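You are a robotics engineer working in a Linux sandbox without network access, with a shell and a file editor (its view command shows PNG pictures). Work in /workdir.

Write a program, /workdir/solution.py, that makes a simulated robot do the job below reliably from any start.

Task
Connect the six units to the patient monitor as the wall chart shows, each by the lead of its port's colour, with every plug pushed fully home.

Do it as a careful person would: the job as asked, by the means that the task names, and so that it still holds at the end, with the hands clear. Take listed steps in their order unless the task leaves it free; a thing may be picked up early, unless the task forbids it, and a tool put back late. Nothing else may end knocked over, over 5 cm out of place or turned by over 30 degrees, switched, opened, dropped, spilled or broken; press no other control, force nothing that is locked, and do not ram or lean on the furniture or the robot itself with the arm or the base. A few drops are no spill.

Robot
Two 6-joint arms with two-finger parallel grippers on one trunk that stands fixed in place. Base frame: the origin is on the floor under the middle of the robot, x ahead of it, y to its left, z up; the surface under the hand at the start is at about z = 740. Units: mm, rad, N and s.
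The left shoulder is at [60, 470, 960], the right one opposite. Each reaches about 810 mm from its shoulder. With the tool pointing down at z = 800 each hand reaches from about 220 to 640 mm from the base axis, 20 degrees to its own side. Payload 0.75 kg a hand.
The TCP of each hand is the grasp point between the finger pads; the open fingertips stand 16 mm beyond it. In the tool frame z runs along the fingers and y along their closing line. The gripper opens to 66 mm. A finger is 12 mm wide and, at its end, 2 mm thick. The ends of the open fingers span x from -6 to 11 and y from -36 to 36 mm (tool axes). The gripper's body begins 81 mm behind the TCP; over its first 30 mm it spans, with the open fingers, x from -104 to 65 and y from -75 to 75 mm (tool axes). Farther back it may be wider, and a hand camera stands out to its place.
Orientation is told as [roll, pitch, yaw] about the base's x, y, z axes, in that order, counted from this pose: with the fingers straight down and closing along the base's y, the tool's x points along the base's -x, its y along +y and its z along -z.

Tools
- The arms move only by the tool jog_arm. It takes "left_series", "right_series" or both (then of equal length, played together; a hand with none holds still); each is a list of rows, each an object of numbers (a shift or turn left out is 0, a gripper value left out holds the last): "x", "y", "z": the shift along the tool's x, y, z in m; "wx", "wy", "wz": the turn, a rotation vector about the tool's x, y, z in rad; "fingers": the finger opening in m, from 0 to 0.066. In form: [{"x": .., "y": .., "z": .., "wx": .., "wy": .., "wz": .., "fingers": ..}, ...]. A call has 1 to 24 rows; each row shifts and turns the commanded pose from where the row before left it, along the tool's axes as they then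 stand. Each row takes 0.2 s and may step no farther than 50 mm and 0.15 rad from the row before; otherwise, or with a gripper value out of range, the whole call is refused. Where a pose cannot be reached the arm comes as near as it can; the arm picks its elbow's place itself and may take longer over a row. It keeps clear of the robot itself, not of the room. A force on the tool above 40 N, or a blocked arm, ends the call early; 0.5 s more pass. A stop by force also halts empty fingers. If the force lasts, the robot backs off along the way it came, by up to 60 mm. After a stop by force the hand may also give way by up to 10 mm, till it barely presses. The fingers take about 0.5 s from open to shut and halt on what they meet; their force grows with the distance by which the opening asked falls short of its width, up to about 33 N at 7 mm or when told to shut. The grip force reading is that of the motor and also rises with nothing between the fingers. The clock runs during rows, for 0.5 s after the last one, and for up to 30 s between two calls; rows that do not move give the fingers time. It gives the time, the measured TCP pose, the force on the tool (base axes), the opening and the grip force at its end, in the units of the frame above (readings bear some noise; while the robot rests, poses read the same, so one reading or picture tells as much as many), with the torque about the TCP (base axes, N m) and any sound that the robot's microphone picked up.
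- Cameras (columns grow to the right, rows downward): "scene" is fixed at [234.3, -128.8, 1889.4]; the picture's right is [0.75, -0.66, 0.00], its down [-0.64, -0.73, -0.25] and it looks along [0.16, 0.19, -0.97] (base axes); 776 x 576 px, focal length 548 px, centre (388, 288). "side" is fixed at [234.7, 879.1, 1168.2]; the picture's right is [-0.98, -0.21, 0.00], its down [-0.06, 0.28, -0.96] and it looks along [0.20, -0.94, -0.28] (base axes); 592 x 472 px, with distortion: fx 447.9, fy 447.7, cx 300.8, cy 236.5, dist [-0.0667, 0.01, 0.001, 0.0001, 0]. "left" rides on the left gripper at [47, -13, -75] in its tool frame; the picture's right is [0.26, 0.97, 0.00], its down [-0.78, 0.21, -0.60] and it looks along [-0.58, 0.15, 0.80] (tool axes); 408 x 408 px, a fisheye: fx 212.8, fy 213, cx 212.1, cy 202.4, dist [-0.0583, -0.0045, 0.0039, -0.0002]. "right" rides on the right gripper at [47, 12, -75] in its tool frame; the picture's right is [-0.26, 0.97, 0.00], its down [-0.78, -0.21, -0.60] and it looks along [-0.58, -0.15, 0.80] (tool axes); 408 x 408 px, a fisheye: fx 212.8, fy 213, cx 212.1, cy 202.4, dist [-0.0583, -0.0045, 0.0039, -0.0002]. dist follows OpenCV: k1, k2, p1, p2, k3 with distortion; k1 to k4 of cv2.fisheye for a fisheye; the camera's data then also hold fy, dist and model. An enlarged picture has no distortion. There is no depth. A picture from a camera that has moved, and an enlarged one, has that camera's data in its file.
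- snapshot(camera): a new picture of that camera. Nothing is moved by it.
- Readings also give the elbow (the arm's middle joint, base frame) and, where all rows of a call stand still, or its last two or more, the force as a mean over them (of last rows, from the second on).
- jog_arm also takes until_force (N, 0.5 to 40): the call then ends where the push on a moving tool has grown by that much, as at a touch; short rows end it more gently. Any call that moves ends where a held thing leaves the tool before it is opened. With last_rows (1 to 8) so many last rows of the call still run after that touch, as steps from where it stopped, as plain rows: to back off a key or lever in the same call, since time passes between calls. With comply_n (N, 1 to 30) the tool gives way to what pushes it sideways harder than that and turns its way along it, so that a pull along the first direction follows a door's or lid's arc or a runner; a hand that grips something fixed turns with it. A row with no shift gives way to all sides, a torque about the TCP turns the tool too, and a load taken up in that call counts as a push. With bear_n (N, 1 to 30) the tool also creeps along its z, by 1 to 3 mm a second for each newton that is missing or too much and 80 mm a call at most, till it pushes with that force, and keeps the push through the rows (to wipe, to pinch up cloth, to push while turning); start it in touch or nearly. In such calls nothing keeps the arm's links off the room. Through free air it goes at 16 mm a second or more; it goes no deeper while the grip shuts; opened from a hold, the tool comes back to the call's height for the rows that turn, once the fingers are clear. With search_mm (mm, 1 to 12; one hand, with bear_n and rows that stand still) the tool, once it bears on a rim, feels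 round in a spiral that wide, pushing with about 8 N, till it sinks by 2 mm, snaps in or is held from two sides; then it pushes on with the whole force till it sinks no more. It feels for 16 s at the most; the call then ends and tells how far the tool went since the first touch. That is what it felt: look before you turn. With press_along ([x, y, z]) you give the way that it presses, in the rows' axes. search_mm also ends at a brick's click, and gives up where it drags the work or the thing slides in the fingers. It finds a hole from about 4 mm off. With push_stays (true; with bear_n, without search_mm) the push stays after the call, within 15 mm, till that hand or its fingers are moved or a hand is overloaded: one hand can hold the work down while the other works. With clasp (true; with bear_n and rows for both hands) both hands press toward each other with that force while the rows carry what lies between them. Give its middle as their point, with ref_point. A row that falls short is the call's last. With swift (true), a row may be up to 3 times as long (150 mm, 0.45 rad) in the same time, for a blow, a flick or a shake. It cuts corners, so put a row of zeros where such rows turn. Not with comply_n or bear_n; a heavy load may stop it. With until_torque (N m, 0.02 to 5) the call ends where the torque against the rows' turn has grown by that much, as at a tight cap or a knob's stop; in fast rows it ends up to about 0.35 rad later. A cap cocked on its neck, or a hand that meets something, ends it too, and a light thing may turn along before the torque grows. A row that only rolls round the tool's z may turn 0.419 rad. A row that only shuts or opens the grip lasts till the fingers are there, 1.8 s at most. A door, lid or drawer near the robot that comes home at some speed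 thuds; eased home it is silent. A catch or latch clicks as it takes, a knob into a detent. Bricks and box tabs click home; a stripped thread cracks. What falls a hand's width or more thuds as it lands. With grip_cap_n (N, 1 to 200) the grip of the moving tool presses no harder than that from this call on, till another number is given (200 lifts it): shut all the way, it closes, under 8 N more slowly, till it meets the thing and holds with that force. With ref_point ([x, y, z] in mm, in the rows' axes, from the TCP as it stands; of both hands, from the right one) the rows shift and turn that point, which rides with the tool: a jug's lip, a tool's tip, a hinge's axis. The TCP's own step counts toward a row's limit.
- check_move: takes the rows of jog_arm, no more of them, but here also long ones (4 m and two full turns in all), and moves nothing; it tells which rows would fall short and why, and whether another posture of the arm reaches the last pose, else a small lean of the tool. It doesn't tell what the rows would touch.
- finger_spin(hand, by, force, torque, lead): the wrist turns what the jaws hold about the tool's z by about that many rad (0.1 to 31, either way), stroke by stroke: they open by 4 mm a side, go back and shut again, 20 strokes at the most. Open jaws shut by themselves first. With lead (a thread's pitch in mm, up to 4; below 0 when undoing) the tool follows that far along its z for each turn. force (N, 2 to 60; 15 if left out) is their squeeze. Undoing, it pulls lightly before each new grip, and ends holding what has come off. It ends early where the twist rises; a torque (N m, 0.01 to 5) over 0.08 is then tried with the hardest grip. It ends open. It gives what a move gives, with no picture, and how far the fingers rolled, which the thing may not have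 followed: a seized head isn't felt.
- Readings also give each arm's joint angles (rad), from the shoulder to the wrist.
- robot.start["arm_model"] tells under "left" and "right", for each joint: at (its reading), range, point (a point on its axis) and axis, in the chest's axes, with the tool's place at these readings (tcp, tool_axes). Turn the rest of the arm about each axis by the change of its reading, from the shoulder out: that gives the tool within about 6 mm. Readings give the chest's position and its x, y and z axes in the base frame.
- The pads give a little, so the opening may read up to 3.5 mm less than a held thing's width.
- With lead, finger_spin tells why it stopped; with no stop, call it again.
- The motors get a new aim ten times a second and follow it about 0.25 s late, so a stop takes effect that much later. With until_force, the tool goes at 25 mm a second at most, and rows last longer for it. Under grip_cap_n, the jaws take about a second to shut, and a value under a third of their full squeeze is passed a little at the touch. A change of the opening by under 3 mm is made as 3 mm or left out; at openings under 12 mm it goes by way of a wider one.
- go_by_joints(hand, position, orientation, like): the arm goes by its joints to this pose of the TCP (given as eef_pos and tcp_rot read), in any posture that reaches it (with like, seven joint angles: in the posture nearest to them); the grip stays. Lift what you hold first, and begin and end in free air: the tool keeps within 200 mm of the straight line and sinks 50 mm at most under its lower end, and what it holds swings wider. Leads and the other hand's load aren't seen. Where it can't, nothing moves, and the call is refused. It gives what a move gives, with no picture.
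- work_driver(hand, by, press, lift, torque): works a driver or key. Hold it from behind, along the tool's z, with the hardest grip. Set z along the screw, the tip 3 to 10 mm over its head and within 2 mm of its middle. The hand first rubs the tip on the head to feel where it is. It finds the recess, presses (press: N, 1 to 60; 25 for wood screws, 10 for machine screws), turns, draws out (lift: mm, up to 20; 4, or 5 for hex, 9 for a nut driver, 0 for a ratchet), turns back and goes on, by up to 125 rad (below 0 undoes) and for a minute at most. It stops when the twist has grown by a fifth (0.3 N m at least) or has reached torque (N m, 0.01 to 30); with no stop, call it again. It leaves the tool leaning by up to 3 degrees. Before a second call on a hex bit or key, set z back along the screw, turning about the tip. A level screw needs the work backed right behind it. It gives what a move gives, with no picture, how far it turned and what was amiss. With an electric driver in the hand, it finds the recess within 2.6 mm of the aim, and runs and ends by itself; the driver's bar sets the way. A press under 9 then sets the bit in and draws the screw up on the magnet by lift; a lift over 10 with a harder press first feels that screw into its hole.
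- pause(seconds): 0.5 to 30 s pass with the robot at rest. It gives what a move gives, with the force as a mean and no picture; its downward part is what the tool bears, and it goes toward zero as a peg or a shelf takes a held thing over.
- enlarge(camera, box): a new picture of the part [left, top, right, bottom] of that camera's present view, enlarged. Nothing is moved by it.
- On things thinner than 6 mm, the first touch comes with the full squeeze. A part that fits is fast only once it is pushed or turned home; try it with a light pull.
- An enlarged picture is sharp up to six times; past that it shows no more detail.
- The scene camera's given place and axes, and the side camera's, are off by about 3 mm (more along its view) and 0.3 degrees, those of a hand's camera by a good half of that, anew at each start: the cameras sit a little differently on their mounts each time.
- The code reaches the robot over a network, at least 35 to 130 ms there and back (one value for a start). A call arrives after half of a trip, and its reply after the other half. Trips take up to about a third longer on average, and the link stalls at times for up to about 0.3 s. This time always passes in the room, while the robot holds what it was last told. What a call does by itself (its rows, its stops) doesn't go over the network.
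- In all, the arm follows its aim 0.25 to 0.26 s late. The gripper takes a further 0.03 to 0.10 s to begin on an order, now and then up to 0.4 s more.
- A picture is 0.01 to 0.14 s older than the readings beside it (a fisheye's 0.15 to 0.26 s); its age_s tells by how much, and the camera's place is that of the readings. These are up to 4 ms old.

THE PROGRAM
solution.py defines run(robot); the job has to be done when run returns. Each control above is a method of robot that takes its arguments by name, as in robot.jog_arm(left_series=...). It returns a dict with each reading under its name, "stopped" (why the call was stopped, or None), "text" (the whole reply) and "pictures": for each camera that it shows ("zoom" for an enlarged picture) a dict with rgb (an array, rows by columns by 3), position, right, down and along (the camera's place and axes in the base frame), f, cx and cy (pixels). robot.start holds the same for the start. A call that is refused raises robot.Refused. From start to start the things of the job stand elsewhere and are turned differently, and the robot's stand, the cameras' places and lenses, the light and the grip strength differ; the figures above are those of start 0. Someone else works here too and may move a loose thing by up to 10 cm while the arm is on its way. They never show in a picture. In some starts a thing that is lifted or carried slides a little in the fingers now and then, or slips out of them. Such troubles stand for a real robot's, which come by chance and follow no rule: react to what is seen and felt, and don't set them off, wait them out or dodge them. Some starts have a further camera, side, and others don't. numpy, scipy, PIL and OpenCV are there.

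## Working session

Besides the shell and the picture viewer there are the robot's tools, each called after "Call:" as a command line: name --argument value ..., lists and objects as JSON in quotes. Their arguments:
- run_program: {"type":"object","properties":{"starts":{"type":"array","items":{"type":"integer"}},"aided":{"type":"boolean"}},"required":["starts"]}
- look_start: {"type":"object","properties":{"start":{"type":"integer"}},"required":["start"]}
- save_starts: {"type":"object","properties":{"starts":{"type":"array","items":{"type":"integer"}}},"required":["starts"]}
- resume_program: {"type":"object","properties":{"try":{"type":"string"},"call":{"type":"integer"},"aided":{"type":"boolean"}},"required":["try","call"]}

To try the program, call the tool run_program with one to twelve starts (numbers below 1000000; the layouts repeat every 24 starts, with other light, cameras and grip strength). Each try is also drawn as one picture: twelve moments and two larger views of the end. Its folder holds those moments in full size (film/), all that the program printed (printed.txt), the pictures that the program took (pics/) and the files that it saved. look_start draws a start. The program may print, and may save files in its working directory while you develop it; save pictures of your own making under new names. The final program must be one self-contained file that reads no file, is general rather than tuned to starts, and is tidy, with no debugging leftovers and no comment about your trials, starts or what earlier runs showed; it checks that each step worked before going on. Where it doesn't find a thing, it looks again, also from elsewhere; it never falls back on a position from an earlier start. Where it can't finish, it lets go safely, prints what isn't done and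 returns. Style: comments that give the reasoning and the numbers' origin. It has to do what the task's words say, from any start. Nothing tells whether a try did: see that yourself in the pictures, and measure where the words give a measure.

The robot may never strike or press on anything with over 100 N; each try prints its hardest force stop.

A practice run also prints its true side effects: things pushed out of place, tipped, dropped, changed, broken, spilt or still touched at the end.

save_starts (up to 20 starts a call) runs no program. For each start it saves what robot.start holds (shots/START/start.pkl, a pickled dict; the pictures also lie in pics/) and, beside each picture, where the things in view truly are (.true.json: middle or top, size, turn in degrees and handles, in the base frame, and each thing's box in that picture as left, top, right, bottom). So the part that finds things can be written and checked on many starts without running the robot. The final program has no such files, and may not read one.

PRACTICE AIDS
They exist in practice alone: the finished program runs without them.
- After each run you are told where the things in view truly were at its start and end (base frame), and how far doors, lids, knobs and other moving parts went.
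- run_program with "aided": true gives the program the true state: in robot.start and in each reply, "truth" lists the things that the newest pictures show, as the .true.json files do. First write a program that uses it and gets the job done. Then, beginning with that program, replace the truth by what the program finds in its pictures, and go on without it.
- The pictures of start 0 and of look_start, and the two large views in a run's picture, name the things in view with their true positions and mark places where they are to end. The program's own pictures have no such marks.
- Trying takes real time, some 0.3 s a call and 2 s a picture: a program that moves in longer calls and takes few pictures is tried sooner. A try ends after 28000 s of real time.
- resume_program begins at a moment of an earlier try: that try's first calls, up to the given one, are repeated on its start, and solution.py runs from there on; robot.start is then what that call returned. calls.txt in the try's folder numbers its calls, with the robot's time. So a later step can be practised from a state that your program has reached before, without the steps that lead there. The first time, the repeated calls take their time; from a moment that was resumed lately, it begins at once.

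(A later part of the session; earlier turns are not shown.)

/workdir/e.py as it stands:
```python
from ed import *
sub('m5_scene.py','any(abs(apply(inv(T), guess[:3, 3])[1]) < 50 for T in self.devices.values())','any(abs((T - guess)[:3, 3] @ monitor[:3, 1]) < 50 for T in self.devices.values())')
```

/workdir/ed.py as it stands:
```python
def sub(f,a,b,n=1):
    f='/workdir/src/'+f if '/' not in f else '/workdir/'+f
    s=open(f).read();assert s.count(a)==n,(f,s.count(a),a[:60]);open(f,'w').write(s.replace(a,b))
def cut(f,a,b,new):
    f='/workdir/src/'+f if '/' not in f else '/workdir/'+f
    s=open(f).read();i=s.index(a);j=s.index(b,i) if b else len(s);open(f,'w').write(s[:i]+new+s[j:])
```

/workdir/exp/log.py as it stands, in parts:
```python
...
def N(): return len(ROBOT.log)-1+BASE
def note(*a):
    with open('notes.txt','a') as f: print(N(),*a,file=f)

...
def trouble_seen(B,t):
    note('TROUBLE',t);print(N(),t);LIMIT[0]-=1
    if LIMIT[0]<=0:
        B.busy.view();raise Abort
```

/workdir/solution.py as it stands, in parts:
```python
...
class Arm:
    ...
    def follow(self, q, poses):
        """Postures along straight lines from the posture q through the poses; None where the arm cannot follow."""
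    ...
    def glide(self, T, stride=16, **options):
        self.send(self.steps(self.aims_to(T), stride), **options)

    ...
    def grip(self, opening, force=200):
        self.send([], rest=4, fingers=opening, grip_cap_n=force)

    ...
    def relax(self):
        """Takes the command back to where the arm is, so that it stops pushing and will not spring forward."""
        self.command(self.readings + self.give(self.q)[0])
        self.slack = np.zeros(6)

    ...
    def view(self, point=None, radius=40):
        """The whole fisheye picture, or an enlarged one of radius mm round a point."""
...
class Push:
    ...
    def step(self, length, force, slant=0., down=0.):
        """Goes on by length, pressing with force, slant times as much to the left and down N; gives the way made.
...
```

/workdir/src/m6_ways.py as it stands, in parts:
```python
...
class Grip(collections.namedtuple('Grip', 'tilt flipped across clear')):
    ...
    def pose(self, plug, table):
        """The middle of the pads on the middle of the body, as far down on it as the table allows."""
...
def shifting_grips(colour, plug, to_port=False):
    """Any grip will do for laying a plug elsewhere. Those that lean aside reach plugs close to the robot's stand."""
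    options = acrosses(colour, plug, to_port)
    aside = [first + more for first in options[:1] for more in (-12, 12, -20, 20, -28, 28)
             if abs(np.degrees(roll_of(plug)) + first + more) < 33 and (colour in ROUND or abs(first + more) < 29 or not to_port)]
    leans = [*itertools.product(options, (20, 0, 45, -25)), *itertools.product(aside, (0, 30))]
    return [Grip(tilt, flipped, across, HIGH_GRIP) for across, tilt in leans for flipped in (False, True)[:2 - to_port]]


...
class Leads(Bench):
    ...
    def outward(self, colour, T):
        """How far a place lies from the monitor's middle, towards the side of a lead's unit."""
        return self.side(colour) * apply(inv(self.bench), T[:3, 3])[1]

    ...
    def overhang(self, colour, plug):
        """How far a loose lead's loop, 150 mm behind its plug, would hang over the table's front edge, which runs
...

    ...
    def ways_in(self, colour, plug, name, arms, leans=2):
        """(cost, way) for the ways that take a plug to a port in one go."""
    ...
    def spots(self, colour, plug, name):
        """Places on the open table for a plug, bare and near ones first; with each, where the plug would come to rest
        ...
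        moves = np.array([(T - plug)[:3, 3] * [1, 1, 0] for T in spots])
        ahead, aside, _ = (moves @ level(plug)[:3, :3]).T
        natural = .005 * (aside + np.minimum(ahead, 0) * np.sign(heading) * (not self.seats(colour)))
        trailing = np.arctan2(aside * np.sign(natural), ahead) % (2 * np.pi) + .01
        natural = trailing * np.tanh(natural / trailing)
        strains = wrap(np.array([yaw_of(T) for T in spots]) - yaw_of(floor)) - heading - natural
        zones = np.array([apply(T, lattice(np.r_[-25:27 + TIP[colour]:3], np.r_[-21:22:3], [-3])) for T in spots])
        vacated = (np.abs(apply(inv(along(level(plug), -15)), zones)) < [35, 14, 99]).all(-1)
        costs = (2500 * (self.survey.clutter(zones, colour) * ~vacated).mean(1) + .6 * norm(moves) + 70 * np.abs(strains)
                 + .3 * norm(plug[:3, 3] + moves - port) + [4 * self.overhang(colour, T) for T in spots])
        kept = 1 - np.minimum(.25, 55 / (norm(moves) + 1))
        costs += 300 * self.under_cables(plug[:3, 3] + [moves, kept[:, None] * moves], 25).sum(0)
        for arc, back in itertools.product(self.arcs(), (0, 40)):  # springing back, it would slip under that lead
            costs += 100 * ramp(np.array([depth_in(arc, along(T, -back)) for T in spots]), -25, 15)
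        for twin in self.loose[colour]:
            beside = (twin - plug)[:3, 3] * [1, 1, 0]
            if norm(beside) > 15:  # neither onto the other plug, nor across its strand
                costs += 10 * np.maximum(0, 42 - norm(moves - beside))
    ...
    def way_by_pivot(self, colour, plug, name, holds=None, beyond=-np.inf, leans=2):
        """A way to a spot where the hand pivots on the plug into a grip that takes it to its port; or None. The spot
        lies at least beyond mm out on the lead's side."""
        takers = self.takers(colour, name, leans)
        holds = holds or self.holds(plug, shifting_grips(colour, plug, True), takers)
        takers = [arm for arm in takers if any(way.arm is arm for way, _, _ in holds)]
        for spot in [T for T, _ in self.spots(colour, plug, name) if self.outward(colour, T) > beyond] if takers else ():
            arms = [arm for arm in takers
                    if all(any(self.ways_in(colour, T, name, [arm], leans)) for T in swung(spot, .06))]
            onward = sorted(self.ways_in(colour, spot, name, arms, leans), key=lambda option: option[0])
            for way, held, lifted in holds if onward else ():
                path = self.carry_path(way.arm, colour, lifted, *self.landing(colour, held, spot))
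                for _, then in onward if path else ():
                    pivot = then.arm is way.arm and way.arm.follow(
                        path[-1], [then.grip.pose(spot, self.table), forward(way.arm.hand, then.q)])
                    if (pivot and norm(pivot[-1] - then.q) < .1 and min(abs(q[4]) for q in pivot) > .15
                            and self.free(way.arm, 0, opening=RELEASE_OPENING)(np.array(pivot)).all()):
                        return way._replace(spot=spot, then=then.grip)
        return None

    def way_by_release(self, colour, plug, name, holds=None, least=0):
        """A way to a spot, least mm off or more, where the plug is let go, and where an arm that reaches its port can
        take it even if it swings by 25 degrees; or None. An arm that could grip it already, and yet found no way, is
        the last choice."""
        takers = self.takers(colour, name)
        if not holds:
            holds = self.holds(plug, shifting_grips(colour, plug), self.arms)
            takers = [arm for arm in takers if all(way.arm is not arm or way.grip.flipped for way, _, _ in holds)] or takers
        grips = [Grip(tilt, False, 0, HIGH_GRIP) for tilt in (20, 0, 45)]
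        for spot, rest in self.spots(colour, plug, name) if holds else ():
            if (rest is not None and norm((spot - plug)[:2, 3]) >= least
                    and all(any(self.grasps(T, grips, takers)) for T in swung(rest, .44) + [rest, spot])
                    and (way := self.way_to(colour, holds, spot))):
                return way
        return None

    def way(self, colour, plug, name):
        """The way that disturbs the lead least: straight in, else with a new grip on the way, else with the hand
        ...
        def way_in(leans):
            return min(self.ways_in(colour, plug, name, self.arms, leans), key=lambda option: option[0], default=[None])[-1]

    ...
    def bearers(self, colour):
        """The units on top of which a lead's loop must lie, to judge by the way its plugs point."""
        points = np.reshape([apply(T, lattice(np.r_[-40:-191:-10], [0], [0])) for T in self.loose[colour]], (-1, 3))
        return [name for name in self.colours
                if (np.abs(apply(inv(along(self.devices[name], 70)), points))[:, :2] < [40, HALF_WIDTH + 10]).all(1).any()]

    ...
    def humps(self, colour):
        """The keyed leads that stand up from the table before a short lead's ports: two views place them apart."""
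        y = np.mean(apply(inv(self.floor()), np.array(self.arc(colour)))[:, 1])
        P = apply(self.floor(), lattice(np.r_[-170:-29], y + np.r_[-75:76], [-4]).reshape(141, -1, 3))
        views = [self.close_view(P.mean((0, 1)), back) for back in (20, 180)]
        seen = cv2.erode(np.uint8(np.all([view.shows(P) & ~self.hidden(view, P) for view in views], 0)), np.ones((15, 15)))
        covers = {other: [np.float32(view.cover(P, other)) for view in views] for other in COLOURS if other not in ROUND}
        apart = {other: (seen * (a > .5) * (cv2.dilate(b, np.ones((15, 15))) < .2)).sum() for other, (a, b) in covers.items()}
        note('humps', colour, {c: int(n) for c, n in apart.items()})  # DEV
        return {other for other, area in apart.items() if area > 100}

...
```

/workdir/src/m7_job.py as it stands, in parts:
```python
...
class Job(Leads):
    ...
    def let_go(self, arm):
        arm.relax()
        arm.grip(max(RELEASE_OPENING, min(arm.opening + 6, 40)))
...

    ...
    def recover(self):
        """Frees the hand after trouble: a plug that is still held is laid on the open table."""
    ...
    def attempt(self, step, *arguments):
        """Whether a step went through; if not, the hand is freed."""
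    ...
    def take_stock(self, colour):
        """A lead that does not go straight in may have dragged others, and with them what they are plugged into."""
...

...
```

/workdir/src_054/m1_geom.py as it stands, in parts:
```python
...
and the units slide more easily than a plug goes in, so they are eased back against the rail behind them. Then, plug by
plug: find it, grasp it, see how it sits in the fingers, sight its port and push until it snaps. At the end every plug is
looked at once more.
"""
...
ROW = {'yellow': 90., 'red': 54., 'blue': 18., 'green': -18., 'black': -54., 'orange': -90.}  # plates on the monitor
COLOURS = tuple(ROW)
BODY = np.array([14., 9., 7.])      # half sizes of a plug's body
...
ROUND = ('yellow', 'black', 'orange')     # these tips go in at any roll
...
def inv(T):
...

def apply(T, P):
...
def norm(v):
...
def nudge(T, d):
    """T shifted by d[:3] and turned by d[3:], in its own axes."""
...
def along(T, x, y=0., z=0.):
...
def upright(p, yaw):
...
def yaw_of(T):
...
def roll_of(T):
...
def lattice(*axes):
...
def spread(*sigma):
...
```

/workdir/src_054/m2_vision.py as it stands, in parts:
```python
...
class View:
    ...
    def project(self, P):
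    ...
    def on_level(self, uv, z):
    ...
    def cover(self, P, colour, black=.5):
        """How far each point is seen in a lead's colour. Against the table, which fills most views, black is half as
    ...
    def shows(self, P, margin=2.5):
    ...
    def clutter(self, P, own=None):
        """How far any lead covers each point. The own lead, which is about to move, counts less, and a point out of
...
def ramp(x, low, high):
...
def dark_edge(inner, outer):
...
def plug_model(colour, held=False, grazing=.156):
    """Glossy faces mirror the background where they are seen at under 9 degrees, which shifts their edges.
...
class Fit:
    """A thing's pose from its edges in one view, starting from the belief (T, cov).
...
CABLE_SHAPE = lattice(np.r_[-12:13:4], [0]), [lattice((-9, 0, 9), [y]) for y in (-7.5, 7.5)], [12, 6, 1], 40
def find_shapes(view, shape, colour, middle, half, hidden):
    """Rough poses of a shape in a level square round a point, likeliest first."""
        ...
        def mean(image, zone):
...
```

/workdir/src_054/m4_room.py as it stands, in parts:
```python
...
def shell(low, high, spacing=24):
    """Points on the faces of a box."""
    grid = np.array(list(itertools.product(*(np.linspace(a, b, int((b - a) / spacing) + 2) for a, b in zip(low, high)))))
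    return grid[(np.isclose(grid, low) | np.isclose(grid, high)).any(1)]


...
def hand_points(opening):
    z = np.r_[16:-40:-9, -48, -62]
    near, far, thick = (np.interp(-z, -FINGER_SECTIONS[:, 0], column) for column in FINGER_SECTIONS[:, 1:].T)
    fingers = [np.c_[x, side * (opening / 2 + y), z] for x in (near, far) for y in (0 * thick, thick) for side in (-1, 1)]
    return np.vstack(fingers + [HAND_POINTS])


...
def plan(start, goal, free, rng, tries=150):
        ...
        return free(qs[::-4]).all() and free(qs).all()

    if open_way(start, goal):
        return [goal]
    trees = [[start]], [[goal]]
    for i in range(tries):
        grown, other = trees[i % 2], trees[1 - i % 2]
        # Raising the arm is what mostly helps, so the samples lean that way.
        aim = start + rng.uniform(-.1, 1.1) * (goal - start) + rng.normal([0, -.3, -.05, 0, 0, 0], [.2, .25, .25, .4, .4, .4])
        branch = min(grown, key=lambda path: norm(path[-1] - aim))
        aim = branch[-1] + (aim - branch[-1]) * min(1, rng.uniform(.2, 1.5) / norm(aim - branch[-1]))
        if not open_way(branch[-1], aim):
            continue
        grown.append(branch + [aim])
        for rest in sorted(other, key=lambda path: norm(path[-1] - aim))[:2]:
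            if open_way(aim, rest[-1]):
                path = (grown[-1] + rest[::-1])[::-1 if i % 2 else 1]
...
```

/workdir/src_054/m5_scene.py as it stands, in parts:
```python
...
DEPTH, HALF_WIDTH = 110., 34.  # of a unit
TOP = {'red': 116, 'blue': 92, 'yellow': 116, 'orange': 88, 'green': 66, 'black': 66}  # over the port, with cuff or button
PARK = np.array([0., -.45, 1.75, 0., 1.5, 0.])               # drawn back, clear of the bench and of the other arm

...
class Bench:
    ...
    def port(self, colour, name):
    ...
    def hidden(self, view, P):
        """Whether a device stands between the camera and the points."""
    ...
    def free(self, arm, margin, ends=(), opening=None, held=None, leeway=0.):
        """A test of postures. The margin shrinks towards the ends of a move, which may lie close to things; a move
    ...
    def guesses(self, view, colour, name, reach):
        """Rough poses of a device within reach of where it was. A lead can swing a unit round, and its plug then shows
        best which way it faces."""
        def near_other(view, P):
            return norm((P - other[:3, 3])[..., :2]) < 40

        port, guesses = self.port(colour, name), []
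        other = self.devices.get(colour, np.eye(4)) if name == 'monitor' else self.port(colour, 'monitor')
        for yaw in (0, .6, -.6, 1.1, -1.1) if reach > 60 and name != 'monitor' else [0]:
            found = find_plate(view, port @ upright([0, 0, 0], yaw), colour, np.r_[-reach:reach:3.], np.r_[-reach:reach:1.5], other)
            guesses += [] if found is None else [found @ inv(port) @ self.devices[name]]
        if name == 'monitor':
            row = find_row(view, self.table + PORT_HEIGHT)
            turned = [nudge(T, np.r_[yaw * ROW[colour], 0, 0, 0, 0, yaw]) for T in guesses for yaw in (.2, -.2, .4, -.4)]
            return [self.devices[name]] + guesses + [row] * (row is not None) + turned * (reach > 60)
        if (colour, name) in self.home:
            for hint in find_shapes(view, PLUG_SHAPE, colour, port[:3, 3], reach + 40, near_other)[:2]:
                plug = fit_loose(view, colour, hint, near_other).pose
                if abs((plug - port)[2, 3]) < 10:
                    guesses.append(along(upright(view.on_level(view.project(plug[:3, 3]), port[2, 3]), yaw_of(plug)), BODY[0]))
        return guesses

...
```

```bash
cd /workdir && cat src/m2_vision.py
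```

```text
from m1_geom import *

# ---------------------------------------------------------------- pictures
# A finger as two convex pieces in the tool frame, y counted outward from its pad.
FINGER = (np.array([[0, 0, 15], [10, 0, 15.5], [0, 2, 15], [10, 2, 15.5], [-21, 6, -54], [20, 5.5, -37],
                    [23, 20, -38], [-15, 20, -54], [20, 7, -60]]),
          np.array([[x, y, z] for y in (6.5, 34)
                    for x, z in ((20, -37), (28, -43), (32, -54), (28, -81), (-20, -81), (-20, -56))]))
FINGER_PLANES = [ConvexHull(piece).equations for piece in FINGER]
# Hue of each lead in degrees, and how far light and camera may shift it.
HUE = {'red': (4, 11), 'orange': (24, 10), 'yellow': (48, 12), 'green': (125, 35), 'blue': (219, 22)}
WHITE = np.array([1.03, 1, .95])  # the tint of the monitor's face that these hues go with


def camera_pose(picture):
    axes = np.c_[picture['right'], picture['down'], picture['along']]
    return frame(Rotation.from_matrix(axes).as_matrix(), picture['position'])


class View:
    """A hand camera's picture, placed by the arm's joints and calibration rather than by the given pose."""

    def __init__(self, picture, arm):
        self.arm, self.readings, self.opening = arm, arm.readings.copy(), arm.opening
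        self.rgb = np.float32(np.minimum(picture['rgb'] * arm.gains, 255 * arm.gains.min()))  # glare stays white
        self.size = np.array(self.rgb.shape[1::-1])
        self.f = np.array([picture['f'], picture.get('fy', picture['f'])])
        self.c = np.array([picture['cx'], picture['cy']])
        self.k = picture['dist'] if picture.get('model') == 'fisheye' else None
        self.place()

    def place(self):
        self.tool = forward(self.arm.hand, self.readings + self.arm.offsets)
        self.pose = self.tool @ self.arm.mount
        self.eye = self.pose[:3, 3]

    def bend(self, angle):
        return np.polyval([*self.k[::-1], 1], np.minimum(angle, 1.4) ** 2)

    def project(self, P):
        X = (P - self.eye) @ self.pose[:3, :3]
        if self.k is None:
            return X[..., :2] / np.maximum(X[..., 2:], 1e-3) * self.f + self.c
        angle = np.arctan2(norm(X[..., :2]), X[..., 2])
        return unit(X[..., :2]) * (angle * self.bend(angle))[..., None] * self.f + self.c

    def rays(self, uv):
        m = (uv - self.c) / self.f
        z = np.ones_like(m[..., :1])
        if self.k is not None:
            angle = radius = norm(m)[..., None]
            for _ in range(6):
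                angle = radius / self.bend(angle)
            m, z = unit(m) * np.sin(angle), np.cos(angle)
        return unit(np.concatenate([m, z], -1)) @ self.pose[:3, :3].T

    def on_level(self, uv, z):
        d = self.rays(uv)
        return self.eye + d * (z - self.eye[2]) / np.minimum(d[..., 2:], -1e-3)

    def inside(self, uv, margin=0):
        """Within the picture and within the lens's circle, which ends 1 rad off the axis."""
        radius = norm((uv - self.c) / self.f)
        return ((uv >= margin) & (uv <= self.size - 1 - margin)).all(-1) & (radius < (1.5 if self.k is None else .93))

    def behind_fingers(self, uv, margin=2.5):
        d = self.rays(uv) @ self.tool[:3, :3]
        hit = np.zeros(d.shape[:-1], bool)
        for side, planes in itertools.product((-1, 1), FINGER_PLANES):
            eye = self.arm.mount[:3, 3] * [1, side, 1] - [0, self.opening / 2, 0]
            rate = (d * [1, side, 1]) @ planes[:, :3].T
            t = (margin - planes[:, :3] @ eye - planes[:, 3]) / np.where(np.abs(rate) < 1e-9, 1e-9, rate)
            hit |= np.where(rate < 0, t, 0).max(-1) < np.where(rate > 0, t, 1e9).min(-1)
        return hit

    def sample(self, uv, image):
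        flat = np.clip(uv, -9, 9999).astype(np.float32).reshape(-1, uv.shape[-2], 2)
        values = np.concatenate([cv2.remap(image, part, None, cv2.INTER_LINEAR, borderMode=cv2.BORDER_REPLICATE)
                                 for part in np.array_split(flat, len(flat) // 30000 + 1)])
        return values.reshape(uv.shape[:-1] + image.shape[2:])

    def balance(self, P, share):
        """Takes a share of the camera's colour cast out of this and all later views; P are mostly white points."""
        whites = self.sample(self.project(P), self.rgb)[self.shows(P)]
        if len(whites) > len(P) / 2:
            cast = (np.median(whites, 0) + 1) / WHITE
            change = (cast.mean() / cast) ** share
            self.arm.gains, self.rgb = self.arm.gains * change, self.rgb * np.float32(change)

    def cover(self, P, colour, black=.5):
        """How far each point is seen in a lead's colour. Against the table, which fills most views, black is half as
        bright; a glossy top two thirds."""
        rgb = self.sample(self.project(P), self.rgb)
        if colour == 'black':
            return ramp(rgb.max(-1) / np.percentile(self.rgb.max(-1), 70), black, black - .15) * pale(rgb)
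        return likeness(rgb, colour)

    def shows(self, P, margin=2.5):
        uv = self.project(P)
        return self.inside(uv) & ~self.behind_fingers(uv, margin)

    def area(self, P, colour, black=.5, where=True):
        """How many points of a 1 mm grid lie well within a cable of a colour; fringes and specks do not count."""
        return cv2.erode(np.float32(self.cover(P, colour, black) * self.shows(P, 4)), np.ones((3, 3))).sum(where=where)

    def clutter(self, P, own=None):
        """How far any lead covers each point. The own lead, which is about to move, counts less, and a point out of
        sight counts a little."""
        covered = np.max([self.cover(P, colour) * (.3 if colour == own else 1) for colour in COLOURS], 0)
        return np.where(self.shows(P), covered, .05)


def ramp(x, low, high):
    return np.clip((x - low) / (high - low), 0, 1)


def likeness(rgb, colour):
    hsv = cv2.cvtColor(np.ascontiguousarray(rgb, np.float32).reshape(-1, 1, 3), cv2.COLOR_RGB2HSV).reshape(rgb.shape)
    hue, width = HUE[colour]
    off = np.abs((hsv[..., 0] - hue + 180) % 360 - 180) / width
    saturation = hsv[..., 1] * hsv[..., 2] / (hsv[..., 2] + 12)  # grain makes dark pixels look saturated
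    least = .38 if colour in ('orange', 'yellow') else .25       # the table is a pale tint of these two
    return ramp(off, 1.3, .7) * ramp(saturation, least, least + .18)


def pale(rgb):
    return ramp(np.ptp(rgb, axis=-1) / (rgb.max(-1) + 10), .35, .25)


def darker(a, b):
    return ramp(np.log((b.mean(-1) + 8) / (a.mean(-1) + 8)), 0, .45)


def dark_edge(inner, outer):
    return darker(inner, outer) * pale(outer)


def plate_edge(colour):
    if colour == 'black':  # the other plates are dark too, but their channels differ by over 0.3 of the face's white
        return lambda inner, outer: dark_edge(inner, outer) * ramp(np.ptp(inner, axis=-1) / (outer.mean(-1) + 5), .25, .16)
    return lambda inner, outer: (ramp(likeness(inner, colour) - likeness(outer, colour), 0, 1) * pale(outer)
                                 * (outer.mean(-1) > inner.min(-1)))


def plug_edge(colour, faint=False):
    """With faint, any step in brightness counts in part: a held plug is seen against plates of its own colour and
    pads that mirror it, and a black one's glossy top is lighter than the screen."""
    def score(inner, outer):
        step = .6 * ramp(norm(np.log((inner + 20) / (outer + 20))), .05, .25) if faint else 0
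        if colour == 'black':
            clear = np.maximum(darker(inner, outer), 1 - pale(outer))
            return np.maximum(clear, step) * pale(inner) * ramp(inner.mean(-1), 150, 110)
        own = likeness(inner, colour)
        return np.maximum(own - likeness(outer, colour), step * own)
    return score


# ---------------------------------------------------------------- outlines
# An outline is an array of edge points, each with its place, its direction and the way out of the thing.
def stretch(a, b, out, n):
    a, b = np.array(a, float), np.array(b, float)
    s = (np.arange(n)[:, None] + .5) / n
    return np.hstack([a + s * (b - a), np.tile(unit(b - a), (n, 1)), np.tile(out, (n, 1))])


def rectangle(y, z, width, height, corner, n=16):
    a, b = width / 2, height / 2
    return np.vstack([stretch([0, y - a + corner, z + s * b], [0, y + a - corner, z + s * b], [0, 0, s], n)
                      for s in (-1, 1)] +
                     [stretch([0, y + s * a, z - b + corner], [0, y + s * a, z + b - corner], [0, s, 0], n)
                      for s in (-1, 1)])


def circle(middle, axis, radius, step):
    angles, across = np.arange(0, 2 * np.pi, step / radius)[:, None], unit(np.cross(axis, [.1, 1, .2]))
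    out = np.cos(angles) * across + np.sin(angles) * np.cross(axis, across)
    return np.hstack([middle + radius * out, np.cross(axis, out), out])


def crosses_box(eye, P, centre, half):
    """How far along the sight lines from eye (0) through P (1) they enter a box; inf where they miss it."""
    d = P - eye
    d = np.where(np.abs(d) < 1e-9, 1e-9, d)
    a, b = (np.subtract(centre, half) - eye) / d, (np.add(centre, half) - eye) / d
    enter, leave = np.minimum(a, b).max(-1), np.maximum(a, b).min(-1)
    return np.where((enter < leave) & (leave > 0), enter, np.inf)


def body_outline(eye, grazing, rounding=2., step=.8):
    """The silhouette of a plug's body, without the edges of faces that are seen at under grazing rad."""
    parts, inner, e = [], BODY - rounding, np.eye(3)
    for i, sj, sk, side in itertools.product(range(3), (-1, 1), (-1, 1), (-1, 1)):
        j, k = (i + 1) % 3, (i + 2) % 3
        middle = sj * inner[j] * e[j] + sk * inner[k] * e[k]
        v = (eye - middle) * (1 - e[i])
        c = min(rounding / norm(v), 1)
        n = c * unit(v) + side * np.sqrt(1 - c * c) * np.cross(e[i], unit(v))
        facing = max(sj * (eye - middle)[j], sk * (eye - middle)[k]) - rounding
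        if n[j] * sj > 0 and n[k] * sk > 0 and facing > grazing * norm(eye - middle):
            parts.append(stretch(middle + rounding * n - inner[i] * e[i], middle + rounding * n + inner[i] * e[i],
                                 n, int(2 * inner[i] / step)))
    for corner in itertools.product((-1, 1), repeat=3):
        ring = circle(inner * corner, unit(eye - inner * corner), rounding, step)
        parts.append(ring[(ring[:, 6:] * corner > 0).all(1)])
    return np.vstack(parts)


def relief_outline(eye, wide=4.5, narrow=2.8):
    v = eye * [0, 1, 1]
    c = (wide + (wide - narrow) / RELIEF * (eye[0] + BODY[0])) / norm(v)
    if abs(c) >= 1:
        return np.zeros((0, 9))
    normals = [c * unit(v) + s * np.sqrt(1 - c * c) * np.cross([1, 0, 0], unit(v)) for s in (-1, 1)]
    return np.vstack([stretch(wide * n - [BODY[0], 0, 0], narrow * n - [BODY[0] + RELIEF, 0, 0], n, 14)
                      for n in normals])


def plug_model(colour, held=False, grazing=.156):
    """Glossy faces mirror the background where they are seen at under 9 degrees, which shifts their edges.
    A held plug is seen from behind, so its cone lies before the body, and is near enough to show against it."""
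    def parts(eye):
        body, relief = body_outline(eye, grazing), relief_outline(eye)
        body = body[crosses_box(eye, body[:, :3], [-22, 0, 0], [8, 3.5, 3.5]) == np.inf]
        if held:
            foot = circle([-BODY[0], 0, 0], [1, 0, 0], 4.5, .8)
            relief = np.vstack([relief[::2], foot[foot[:, 6:] @ unit(eye * [0, 1, 1]) > 0]])
        else:
            relief = relief[crosses_box(eye, relief[:, :3], [0, 0, 0], BODY + .3) == np.inf]
        return [(np.vstack([body, relief]), plug_edge(colour, held))]
    return parts


def device_model(name):
    """A unit shows its plate; the monitor six plates with round corners, and its screen above them."""
    if name == 'monitor':
        parts = [(rectangle(y, 0, *PLATE, 4.5), plate_edge(colour)) for colour, y in ROW.items()]
        parts.append((rectangle(0, 104.2, 216, 111.8, 6, 30), dark_edge))
    else:
        parts = [(rectangle(0, 0, *PLATE, 1.5, 24), plate_edge(name))]
    return lambda eye: parts


def find_edges(view, T, outline, score, reach):
    """Looks up to reach pixels across an outline for the best edge; gives it to a fraction of a pixel."""
    P = apply(T, outline[:, :3])
    uv = view.project(P)
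    tangent = unit(view.project(P + .1 * outline[:, 3:6] @ T[:3, :3].T) - uv)
    normal = tangent[:, ::-1] * [1, -1]
    normal *= np.sign(((view.project(P + .1 * outline[:, 6:] @ T[:3, :3].T) - uv) * normal).sum(1))[:, None]
    gap = 3  # pixels from an edge to where its blur has ended
    s = np.arange(-reach - gap, reach + gap + 1)
    at = uv[:, None] + s[:, None] * normal[:, None]
    rgb = sum(view.sample(at + k * tangent[:, None], view.rgb) for k in (-1.5, 0, 1.5)) / 3
    inner, outer = rgb[:, :-2 * gap], rgb[:, 2 * gap:]
    good = score(inner, outer) * view.inside(at[:, gap:-gap], gap)
    steep = norm(rgb[:, gap + 1:1 - gap] - rgb[:, gap - 1:-gap - 1]) / (norm(outer - inner) + 5)
    best = (good * np.minimum(steep, 1) * np.exp(-.5 * (s[gap:-gap] / reach) ** 2)).argmax(1)
    i = np.arange(len(outline))
    window = rgb[i[:, None], best[:, None] + np.arange(2 * gap + 1)]
    contrast = window[:, :1] - window[:, -1:]
    covered = ((window - window[:, -1:]) * contrast).sum(-1) / ((contrast ** 2).sum(-1) + 1e-6)
    where = s[best] + np.clip(covered, -.2, 1.2).sum(1) - .5
    return uv + where[:, None] * normal, normal, (good[i, best] > .3) & (steep[i, best] > .25)


class Fit:
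    """A thing's pose from its edges in one view, starting from the belief (T, cov).

    info and pull hold what the picture alone says: the cost of a nudge d is d.info.d / 2 - pull.d.
    share is the part of the edge points in sight that were found where the pose puts them.
    """

    def __init__(self, view, T, cov, model, hidden=None, held=False):
        self.view, self.pose, self.hits, self.share = view, T, 0, 0.
        self.info, self.pull = np.zeros((6, 6)), np.zeros(6)
        prior, reach, rounds = np.linalg.inv(cov), None, 0
        while rounds < 2:
            parts = [part for part in model(apply(inv(self.pose), view.eye)) if len(part[0])]
            if not parts:
                return
            P = np.vstack([outline[:, :3] for outline, _ in parts])
            uv = view.project(apply(self.pose, P))
            seen = view.inside(uv, 3) & (held | ~view.behind_fingers(uv))
            if hidden:
                seen &= ~hidden(view, apply(self.pose, P))
            if seen.sum() < 8:
                return
            if reach is None:
                J = self.slopes(P[seen])[1]
                reach = np.clip(2 * np.median(np.sqrt(np.einsum('nai,ij,naj->n', J, cov, J))), 3, 45)
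            found = [find_edges(view, self.pose, outline, score, round(reach)) for outline, score in parts]
            edges, normals, good = (np.concatenate(column) for column in zip(*found))
            good &= seen
            scale = max(.6, reach / 5)
            for _ in range(4):
                at, J = self.slopes(P[good])
                miss, J = ((at - edges[good]) * normals[good]).sum(1), np.einsum('na,nai->ni', normals[good], J)
                weights = .36 / (scale ** 2 + miss ** 2)  # a point counts as good to a pixel; far ones fade out
                self.info, self.pull = J.T * weights @ J, -J.T * weights @ miss
                step = np.linalg.solve(self.info + prior, self.pull - prior @ offset(T, self.pose))
                self.pose, self.pull = nudge(self.pose, step), self.pull - self.info @ step
            rounds += reach <= 3
            reach = max(3, .6 * reach)
        self.hits = int((np.abs(miss) < max(1., .25 * view.f[0] / norm(view.eye - T[:3, 3]))).sum())
        self.share = self.hits / seen.sum()
        self.debug = (P, edges, normals, good, seen)  # DEV

    def slopes(self, P):
        at = [self.view.project(apply(nudge(self.pose, d), P)) for d in np.vstack([np.zeros(6), 1e-4 * np.eye(6)])]
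        return at[0], np.stack([(a - at[0]) / 1e-4 for a in at[1:]], -1)

    def evidence(self):
        """info and pull, weakened by what the calibration leaves open of the camera's own place."""
        blur = np.linalg.inv(np.eye(6) + self.info @ camera_doubt(self.view, self.pose))
        return blur @ self.info, blur @ self.pull


def camera_doubt(view, T):
    """The calibrated tool pose is good to 0.5 mm and 0.12 degrees: the same doubt for a thing at T."""
    A = adjoint(inv(T) @ view.tool)
    return A @ spread(.5, .5, .5, .002, .002, .002) @ A.T


def find_row(view, height):
    """The monitor's rough pose from the row of plates, even where the camera is degrees off; or None."""
    spots = {}
    for colour in HUE:
        mask = (likeness(view.rgb, colour) > .5).astype(np.uint8)
        outlines = cv2.findContours(mask, cv2.RETR_EXTERNAL, cv2.CHAIN_APPROX_SIMPLE)[0]
        cv2.drawContours(mask, [o for o in outlines if cv2.contourArea(o) > .6 * cv2.contourArea(cv2.convexHull(o))],
                         -1, 1, -1)
        count, _, stats, centres = cv2.connectedComponentsWithStats(cv2.erode(mask, np.ones((4, 4))))
        if count > 1:
            spots[colour] = view.on_level(centres[1:][np.argsort(-stats[1:, 4])[:12]], height)
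    best, pose = 3., None  # four plates in line are needed
    for a, b in itertools.combinations(spots, 2):
        for p, q in itertools.product(spots[a], spots[b]):
            step = (p - q) / (ROW[a] - ROW[b])
            scale = norm(step)
            if .6 < scale < 1.6 and step[1] > .6 * scale:
                centre = p - ROW[a] * step
                score = sum(max(0, 1 - (norm(spots[c] - centre - ROW[c] * step).min() / (10 * scale)) ** 2)
                            for c in spots)
                if score > best:
                    best, pose = score, upright(view.eye + (centre - view.eye) / scale, np.arctan2(-step[0], step[1]))
    return pose


def find_plate(view, T, colour, xs, ys, other):
    """The place on a level grid in the frame T that looks most like a plate, bar the colour's other port; or None."""
    places = np.stack(np.meshgrid(xs, ys, [0]), -1).reshape(-1, 3)
    uv = view.project(apply(T, places))
    places = places[view.inside(uv, 10) & ~view.behind_fingers(uv, 0) & (norm(apply(inv(other) @ T, places)) > 50)]
    if not len(places):
        return None
    outline = rectangle(0, 0, *PLATE, 1.5, 3)
    inner, outer = (view.sample(view.project(apply(T, places[:, None] + outline[:, :3] + step * outline[:, 6:])),
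                                view.rgb) for step in (-4, 4))
    score = plate_edge(colour)(inner, outer).mean(1)
    return along(T, *places[score.argmax()]) if score.max() > .4 else None


# Shapes as seen from above: where the colour has to be, zones where it has to lack, the room that one find takes up,
# and how many finds are wanted. A plug's colour fills its body and cone, and lacks at its tip, at its sides and beside
# the cone.
PLUG_SHAPE = (np.vstack([lattice((-9, -3, 3, 9), (-4, 4)), [[-19, 0], [-25, 0]]]),
              [lattice([25], (-6, 0, 6)), lattice((-28, -22), (-12, 12))] + [lattice((-8, 0, 8), [y]) for y in (-18, 18)],
              [30, 14, 1], 5)
CABLE_SHAPE = lattice(np.r_[-12:13:4], [0]), [lattice((-9, 0, 9), [y]) for y in (-7.5, 7.5)], [12, 6, 1], 40


def find_shapes(view, shape, colour, middle, half, hidden):
    """Rough poses of a shape in a level square round a point, likeliest first."""
    inner, bare, room, count = shape
    cells = np.arange(-half, half, 1.5)
    P = middle + np.stack(np.meshgrid(cells, cells, [0], indexing='ij'), -1).reshape(len(cells), -1, 3)
    uv = view.project(P)
    rgb, seen = view.sample(uv, view.rgb), view.inside(uv)
    seen[seen] = ~view.behind_fingers(uv[seen], 1) & ~hidden(view, P[seen])
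    if colour == 'black':
        # Colourless, and less than half as bright as the brightest surface within 45 mm (the table); a plug's glossy
        # top, two thirds.
        table = cv2.dilate(cv2.erode(rgb.max(-1), np.ones((11, 11))), np.ones((71, 71))) + 5
        shade = rgb.max(-1) / table * (1 if shape is PLUG_SHAPE else 1.45)
        mask = ramp(shade, .75, .5) * ramp(np.ptp(rgb, axis=-1) / table, .16, .1)
    else:
        mask = likeness(rgb, colour)
    # Shadows, edges and the floor are dark as well, so a black plug must be seen to have the table all round it.
    filled, covered = (cv2.blur(np.float32(np.where(seen, mask, unseen)), (3, 3)) for unseen in (0, colour == 'black'))
    headings, scores = np.radians(np.r_[0:360:10]), []
    for heading in headings:
        def mean(image, zone):
            steps = np.round(zone @ turn([0, 0, heading])[:2, :2].T / 1.5).astype(int)
            return sum(np.roll(image, -step, (0, 1)) for step in steps) / len(zone)
        around = [mean(covered, zone) for zone in bare]
        scores.append(mean(filled, inner) - np.mean(around, 0) - .3 * np.max(around, 0) * (colour == 'black'))
    best, guesses = np.max(scores, 0) * (np.abs(P - middle).max(-1) < half - 15), []
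    while best.max() > .5 and len(guesses) < count:
        i, j = np.unravel_index(best.argmax(), best.shape)
        guesses.append(upright(P[i, j], headings[np.argmax([score[i, j] for score in scores])]))
        best[(np.abs(apply(inv(guesses[-1]), P)) < room).all(-1)] = 0
    return guesses


def match_plug(view, model, poses, shifts, tolerance):
    """Tries a plug's whole silhouette in each pose with each shift; gives the best poses first.

    An edge counts within tolerance mm. How well each place shows one is tabled for 16 directions beforehand.
    """
    middle, score = poses[0][:3, 3], model(view.eye)[0][1]
    gap = max(2., tolerance * view.f[0] / norm(view.eye - middle))
    count = int(2 * (norm(shifts).max() + 30) / tolerance)
    grid = view.project(middle) + gap / 2 * np.stack(np.meshgrid(*[np.arange(-count, count + 1)] * 2), -1)
    smooth, angles = cv2.GaussianBlur(view.rgb, None, gap / 4), np.arange(16) * np.pi / 8
    table = np.array([score(view.sample(grid - step, smooth), view.sample(grid + step, smooth))
                      for step in gap * np.c_[np.cos(angles), np.sin(angles)]], np.float32)
    centres = np.float32((view.project(middle + shifts) - grid[0, 0]) * 2 / gap + .5)
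    scales = np.float32(norm(view.eye - middle) / norm(view.eye - middle - shifts))
    ranked = []
    for T in poses:
        outline = model(apply(inv(T), view.eye))[0][0][::2]
        uv, ahead, out = (view.project(apply(T, outline[:, :3] + d)) for d in (0, outline[:, 3:6], outline[:, 6:]))
        normal = (ahead - uv)[:, ::-1] * [1, -1]
        normal *= np.sign((normal * (out - uv)).sum(1))[:, None]
        cells = centres[:, None] + scales[:, None, None] * np.float32((uv - view.project(middle)) * 2 / gap)
        u, v = np.clip(cells, 0, 2 * count).astype(int).transpose(2, 0, 1)
        direction = np.round(np.arctan2(normal[:, 1], normal[:, 0]) * 8 / np.pi).astype(int)
        scores = (table[direction, v, u] - .3) @ norm(normal)  # long edges count more, missing ones against
        ranked.append((scores.max(), shifted(T, shifts[scores.argmax()])))
    return [T for _, T in sorted(ranked, key=lambda pair: -pair[0])]


def is_flat(plug):
    return abs(plug[2, 2]) > .99


def fit_loose(view, colour, guess, hidden):
    """A loose plug near a guess. Most lie flat, but a twisted cable rolls its plug, and may hold it in the air."""
    doubt = spread(2.5, 2.5, 1.5, .05, .05, .1)
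    fit = Fit(view, guess, doubt, plug_model(colour), hidden)
    if fit.share > .93 and is_flat(fit.pose):
        return fit
    poses = [frame(Rotation.from_euler('xyz', angles + [0, 0, yaw_of(guess)]).as_matrix(), guess[:3, 3])
             for angles in np.radians(lattice(range(-75, 91, 15), range(-20, 21, 10), range(-21, 22, 7)))]
    sight = view.eye - guess[:3, 3]
    shifts = lattice(np.r_[-9:10:1.5], np.r_[-9:10:1.5], (-4, 5, 14)) @ [*view.pose[:3, :2].T, sight / sight[2]]
    poses = match_plug(view, plug_model(colour, grazing=-1), poses, shifts, 1.3)
    fits = [Fit(view, T, spread(1.5, 1.5, 3, .1, .1, .06), plug_model(colour), hidden)
            for T in poses[:6] + list(filter(is_flat, poses[6:]))[:2]]
    # A cable that passes its tip can make a plug look the other way round.
    fits += [fit, Fit(view, fit.pose @ upright([0, 0, 0], np.pi), doubt, plug_model(colour), hidden)]
    for fit in fits:  # a cable's edges can pass for a plug's, but it does not fill them
        inside = apply(fit.pose, lattice(np.r_[-10:11:4], (-6, -2, 2, 6), (-4, 0, 4)))
        seen = ~view.behind_fingers(view.project(inside), 0) & ~hidden(view, inside)
        fit.share *= ramp(((view.cover(inside, colour, .8) > .2) & seen).sum() / max(1, seen.sum()), .4, .7)
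    return max(fits, key=lambda fit: fit.share + .07 * is_flat(fit.pose))  # its mirror image has much the same outline


def fit_held(view, colour, held):
    """A held plug: it may have slid along the pads, and the cable's pull pitches it between them."""
    T, pads = view.tool @ held, view.tool[:3, 1]
    poses = [frame(turn(angle * pads) @ T[:3, :3], T[:3, 3]) for angle in np.radians(np.r_[-60:61:2])]
    shifts = lattice(np.r_[-12:13:1.5], (-.5, 0, .5), np.r_[-9:9.1:.5]) @ [T[:3, 0], pads, np.cross(T[:3, 0], pads)]
    fits = [Fit(view, T, spread(1.5, .5, .7, .025, .035, .01), plug_model(colour, True), held=True)
            for T in match_plug(view, plug_model(colour, True, -1), poses, shifts, .5)[:3]]
    return max(fits, key=lambda fit: fit.hits)


def fit_seated(view, colour, seat):
    """A plug in its port, anywhere between home and nearly out."""
    shifts = lattice(np.r_[2:-TIP[colour]:-.5], (-.7, 0, .7), [0]) @ seat[:3, :3].T
    poses = [rolled(seat, angle) for angle in np.radians(np.r_[-90:90:10] if colour in ROUND else [0])]
    return Fit(view, match_plug(view, plug_model(colour, True, -1), poses, shifts, 1.)[0],
               spread(1.5, .5, .1, .05, .005, .01), plug_model(colour, True))
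```

```bash
cd /workdir && for d in runs/04[0-7]* runs/05[34]*; do if grep -q "^home 12 set()" $d/printed.txt 2>/dev/null; then echo -n "$(grep -c TROUBLE $d/notes.txt) "; fi; done; echo; cat exp/log.py | head -60
```

```text
5 2 2 1 1 5 1 0 3 0 2 0 1 0 6 3 6 0 6 0 0 0 2 0 0 2 0 1 0 0 3 5 3 3 5 0 3 0 7 8 4 1 2 0 2 1 14 2 7 1 1 0 10 0 1 1 0 2 0 1 1 3 0 1 0 0 0 1 0 1 1 2 0 0 5 
import pickle,time,traceback,os,io
np.set_printoptions(precision=2,suppress=True,linewidth=200)
class Log:
    def __init__(s,robot): s.robot=robot;s.log=[('start',{},robot.start)];s.start=robot.start;s.Refused=robot.Refused;s.t=0
    def __getattr__(s,n):
        if n.startswith('__'): raise AttributeError(n)
        def f(**k):
            t=time.time();r=getattr(s.robot,n)(**k);s.t+=time.time()-t;s.log.append((n,k,r));return r
        return f
    def save(s):
        for _,_,r in s.log:
            for p in r.get('pictures',{}).values(): p['rgb']=None
        pickle.dump(s.log,open('log.pkl','wb'))
ROBOT=None
def run(robot):
    global ROBOT
    ROBOT=robot=Log(robot);t=time.time()
    try: main(robot)
    finally:
        robot.save();print('calls',len(robot.log)-1,'real %.0f s, in calls %.0f s'%(time.time()-t,robot.t))
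def eul(T): return np.r_[T[:3,3],np.degrees(Rotation.from_matrix(T[:3,:3]).as_euler('xyz'))]
def fromeul(e): return frame(Rotation.from_euler('xyz',np.radians(e[3:])).as_matrix(),e[:3])
BASE=0
def N(): return len(ROBOT.log)-1+BASE
def note(*a):
    with open('notes.txt','a') as f: print(N(),*a,file=f)

def save(B):
    for a in B.arms: a.robot=None
    class P(pickle.Pickler):
        def persistent_id(s,o): return 'BASE' if isinstance(o,np.ndarray) and o.dtype==np.float32 and o.size>100000 and o is not getattr(getattr(B,'survey',0),'rgb',0) else o.__name__ if isinstance(o,type) and globals().get(o.__name__) is o and o.__module__==Arm.__module__ else None
    P(open('state_%d.pkl'%N(),'wb')).dump(B);note('saved')
    r=[r for _,_,r in ROBOT.log if 'left_eef_pos' in r][-1];pickle.dump((r['time'],np.add(r['left_eef_pos'],r['right_eef_pos'])),open('state_%d.key'%N(),'wb'))
    for a in B.arms: a.robot=ROBOT
def restore(run,n):
    global BASE
    class U(pickle.Unpickler):
        def persistent_load(s,p): return globals().get(p,Trouble)
    B=U(open('/workdir/runs/%s/state_%d.pkl'%(run,n),'rb')).load();BASE=n
    for a in B.arms: a.robot=ROBOT
    return B
def extra(r): return [l for l in r['text'].split('\n') if l and not l.startswith(('left_','right_','time','chest','left joints allow','right joints allow','stops so far'))]
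class Abort(Exception): pass
LIMIT=[18]
def trouble_seen(B,t):
    note('TROUBLE',t);print(N(),t);LIMIT[0]-=1
    if LIMIT[0]<=0:
        B.busy.view();raise Abort
```

```bash
cd /workdir && cat > e_.py <<'E'
from ed import *
sub('m1_geom.py','''plug: find it, grasp it, see how it sits in the fingers, sight its port and push until it snaps. At the end every plug is
looked at once more.''','''plug: find it, grasp it, see how it sits in the fingers, sight its port and push until it snaps. At the end every plug
is looked at once more.''')
sub('m2_vision.py','''        return lambda inner, outer: dark_edge(inner, outer) * ramp(np.ptp(inner, axis=-1) / (outer.mean(-1) + 5), .25, .16)''',
'''        return lambda inner, outer: (dark_edge(inner, outer)
                                     * ramp(np.ptp(inner, axis=-1) / (outer.mean(-1) + 5), .25, .16))''')
sub('m2_vision.py','''              [lattice([25], (-6, 0, 6)), lattice((-28, -22), (-12, 12))] + [lattice((-8, 0, 8), [y]) for y in (-18, 18)],''',
'''              [lattice([25], (-6, 0, 6)), lattice((-28, -22), (-12, 12)),
               lattice((-8, 0, 8), [-18]), lattice((-8, 0, 8), [18])],''')
sub('m4_room.py','''    grid = np.array(list(itertools.product(*(np.linspace(a, b, int((b - a) / spacing) + 2) for a, b in zip(low, high)))))''',
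'''    grid = lattice(*(np.linspace(a, b, int((b - a) / spacing) + 2) for a, b in zip(low, high)))''')
sub('m4_room.py','''    fingers = [np.c_[x, side * (opening / 2 + y), z] for x in (near, far) for y in (0 * thick, thick) for side in (-1, 1)]''',
'''    fingers = [np.c_[x, side * (opening / 2 + y), z]
               for x in (near, far) for y in (0 * thick, thick) for side in (-1, 1)]''')
sub('m4_room.py','''        aim = start + rng.uniform(-.1, 1.1) * (goal - start) + rng.normal([0, -.3, -.05, 0, 0, 0], [.2, .25, .25, .4, .4, .4])''',
'''        aim = (start + rng.uniform(-.1, 1.1) * (goal - start)
               + rng.normal([0, -.3, -.05, 0, 0, 0], [.2, .25, .25, .4, .4, .4]))''')
sub('m5_scene.py','''TOP = {'red': 116, 'blue': 92, 'yellow': 116, 'orange': 88, 'green': 66, 'black': 66}  # over the port, with cuff or button
PARK = np.array([0., -.45, 1.75, 0., 1.5, 0.])               # drawn back, clear of the bench and of the other arm''',
'''# How high each unit stands over its port, with its cuff, probe or button.
TOP = {'red': 116, 'blue': 92, 'yellow': 116, 'orange': 88, 'green': 66, 'black': 66}
PARK = np.array([0., -.45, 1.75, 0., 1.5, 0.])  # drawn back, clear of the bench and of the other arm''')
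sub('m5_scene.py','''        port, guesses = self.port(colour, name), []
''','''        port, guesses, places = self.port(colour, name), [], (np.r_[-reach:reach:3.], np.r_[-reach:reach:1.5])
''')
sub('m5_scene.py','''colour, np.r_[-reach:reach:3.], np.r_[-reach:reach:1.5], other)''','''colour, *places, other)''')
sub('m5_scene.py','''            turned = [nudge(T, np.r_[yaw * ROW[colour], 0, 0, 0, 0, yaw]) for T in guesses for yaw in (.2, -.2, .4, -.4)]''',
'''            turned = [nudge(T, np.r_[yaw * ROW[colour], 0, 0, 0, 0, yaw])
                      for T in guesses for yaw in (.2, -.2, .4, -.4)]''')
sub('m5_scene.py','''                    guesses.append(along(upright(view.on_level(view.project(plug[:3, 3]), port[2, 3]), yaw_of(plug)), BODY[0]))''',
'''                    middle = view.on_level(view.project(plug[:3, 3]), port[2, 3])
                    guesses.append(along(upright(middle, yaw_of(plug)), BODY[0]))''')
sub('m6_ways.py','''             if abs(np.degrees(roll_of(plug)) + first + more) < 33 and (colour in ROUND or abs(first + more) < 29 or not to_port)]''',
'''             if abs(np.degrees(roll_of(plug)) + first + more) < 33
             and (colour in ROUND or abs(first + more) < 29 or not to_port)]''')
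sub('m6_ways.py','''        costs = (2500 * (self.survey.clutter(zones, colour) * ~vacated).mean(1) + .6 * norm(moves) + 70 * np.abs(strains)
                 + .3 * norm(plug[:3, 3] + moves - port) + [4 * self.overhang(colour, T) for T in spots])''',
'''        costs = (2500 * (self.survey.clutter(zones, colour) * ~vacated).mean(1) + 70 * np.abs(strains)
                 + .6 * norm(moves) + .3 * norm(plug[:3, 3] + moves - port)
                 + [4 * self.overhang(colour, T) for T in spots])''')
sub('m6_ways.py','''        for spot in [T for T, _ in self.spots(colour, plug, name) if self.outward(colour, T) > beyond] if takers else ():
''','''        if not takers:
            return None
        for spot in [T for T, _ in self.spots(colour, plug, name) if self.outward(colour, T) > beyond]:
''')
sub('m6_ways.py','''            takers = [arm for arm in takers if all(way.arm is not arm or way.grip.flipped for way, _, _ in holds)] or takers''',
'''            tried = {way.arm for way, _, _ in holds if not way.grip.flipped}
            takers = [arm for arm in takers if arm not in tried] or takers''')
sub('m6_ways.py','''            return min(self.ways_in(colour, plug, name, self.arms, leans), key=lambda option: option[0], default=[None])[-1]''',
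'''            options = self.ways_in(colour, plug, name, self.arms, leans)
            return min(options, key=lambda option: option[0], default=[None])[-1]''')
sub('m6_ways.py','''        return [name for name in self.colours
                if (np.abs(apply(inv(along(self.devices[name], 70)), points))[:, :2] < [40, HALF_WIDTH + 10]).all(1).any()]''',
'''        off = {name: np.abs(apply(inv(along(self.devices[name], 70)), points)) for name in self.colours}
        return [name for name in off if (off[name][:, :2] < [40, HALF_WIDTH + 10]).all(1).any()]''')
cut('m6_ways.py','''        seen = cv2.erode(np.uint8(np.all(''','''        note('humps\'''','''        patch = np.ones((15, 15))
        seen = cv2.erode(np.uint8(np.all([view.shows(P) & ~self.hidden(view, P) for view in views], 0)), patch)
        covers = {other: [np.float32(view.cover(P, other)) for view in views] for other in set(COLOURS) - set(ROUND)}
        apart = {other: (seen * (a > .5) * (cv2.dilate(b, patch) < .2)).sum() for other, (a, b) in covers.items()}
''')
sub('m6_ways.py','''            holds = self.holds(plug, [grip for grip in shifting_grips(colour, plug) if abs(grip.across) < 21], self.arms)
''','''            grips = [grip for grip in shifting_grips(colour, plug) if abs(grip.across) < 21]
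            holds = self.holds(plug, grips, self.arms)
''')
sub('m6_ways.py','''        costs = (1500 * self.survey.clutter(zones, colour).mean(1) + .3 * norm(moves) + 9 * np.maximum(0, 60 - norm(moves))
''','''        costs = (1500 * self.survey.clutter(zones, colour).mean(1)
                 + .3 * norm(moves) + 9 * np.maximum(0, 60 - norm(moves))
''')
sub('m7_job.py','''    def let_go(self, arm):
        arm.relax()
''','''    def let_go(self, arm):
        def is_open(T):
            path = arm.follow(arm.q, [T])
            return bool(path) and self.free(arm, 0, [arm.q])(np.array(path)).all()

        arm.relax()
''')
sub('m7_job.py','''        free = self.free(arm, 0, [arm.q])
        arm.glide(max(ways_out, key=lambda T: bool(path := arm.follow(arm.q, [T])) and free(np.array(path)).all()), rest=2)''',
'''        arm.glide(max(ways_out, key=is_open), rest=2)''')
sub('m7_job.py','''            seen = [apply(inv(strand), T[:3, 3]) for T in find_shapes(arm.view(middle, 35), CABLE_SHAPE, colour, middle, 40, self.hidden)
                    if abs(T[:3, 0] @ strand[:3, 0]) > .8]''','''            found = find_shapes(arm.view(middle, 35), CABLE_SHAPE, colour, middle, 40, self.hidden)
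            seen = [apply(inv(strand), T[:3, 3]) for T in found if abs(T[:3, 0] @ strand[:3, 0]) > .8]''')
sub('m7_job.py','''        plug = Fit(arm.view(fit.pose[:3, 3], 35), fit.pose, spread(1.5, 1.5, 1.5, .05, .01, .01), plug_model(colour, True)).pose''',
'''        view = arm.view(fit.pose[:3, 3], 35)
        plug = Fit(view, fit.pose, spread(1.5, 1.5, 1.5, .05, .01, .01), plug_model(colour, True)).pose''')
cut('m7_job.py','''    def attempt(self''','''    def take_stock(''','''    def attempt(self, step, *arguments):
        """Whether a step went through; if not, the hand is freed. A ValueError means that a step had no options to
        choose from, or that a fit had no solution."""
        try:
            step(*arguments)
            return True
        except (Trouble, ValueError) as trouble:
            self.troubles += 1
            print(f'Trouble: {trouble}')
            trouble_seen(self, trouble)  # DEV
        for _ in range(3):
            try:
                self.recover()
                break
            except (Trouble, ValueError) as further:
                print(f'Trouble in freeing the hand: {further}')
                note('FURTHER', further)  # DEV
        return False

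''')
sub('m7_job.py','''        self.tugs = collections.Counter()
''','''        self.tugs = collections.Counter()
        self.troubles = 0
''')
sub('m7_job.py','''            if before == 2:
                return''','''            if before == 2 or self.troubles > PATIENCE:
                return''')
sub('m7_job.py','''

class Askew(''','''PATIENCE = 30  # after so many troubles the leads are too tangled to go on without harm


class Askew(''')
sub('exp/log.py',"print(N(),t);","")
E
python3 e_.py && python3 build.py && awk 'length>120 {print FILENAME": "FNR": "length}' solution.py; sed -n 1,14p src/m7_job.py; grep -n "note(\|save(\|eul(\|extra(\|debug" solution.py | head
```

```text
2555 lines
from m6_ways import *

# ---------------------------------------------------------------- the job
USUAL_ORDER = 'orange', 'yellow', 'blue', 'red', 'black', 'green'  # on each side, from the units towards the robot
AIMS = ((0, 0), (0, 0), (0, 1.5), (0, -1.5))  # mm off the port's middle, try by try
# A tip that has found its hole slides in by 4 mm before its catch resists; the green one by 8, a jack by 12.
FOUND = {'yellow': 6., 'red': 2., 'blue': 2., 'green': 4., 'black': 2., 'orange': 6.}
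PATIENCE = 30  # after so many troubles the leads are too tangled to go on without harm


class Askew(Trouble):
    """The plug sits in the fingers so that it cannot go on."""
```

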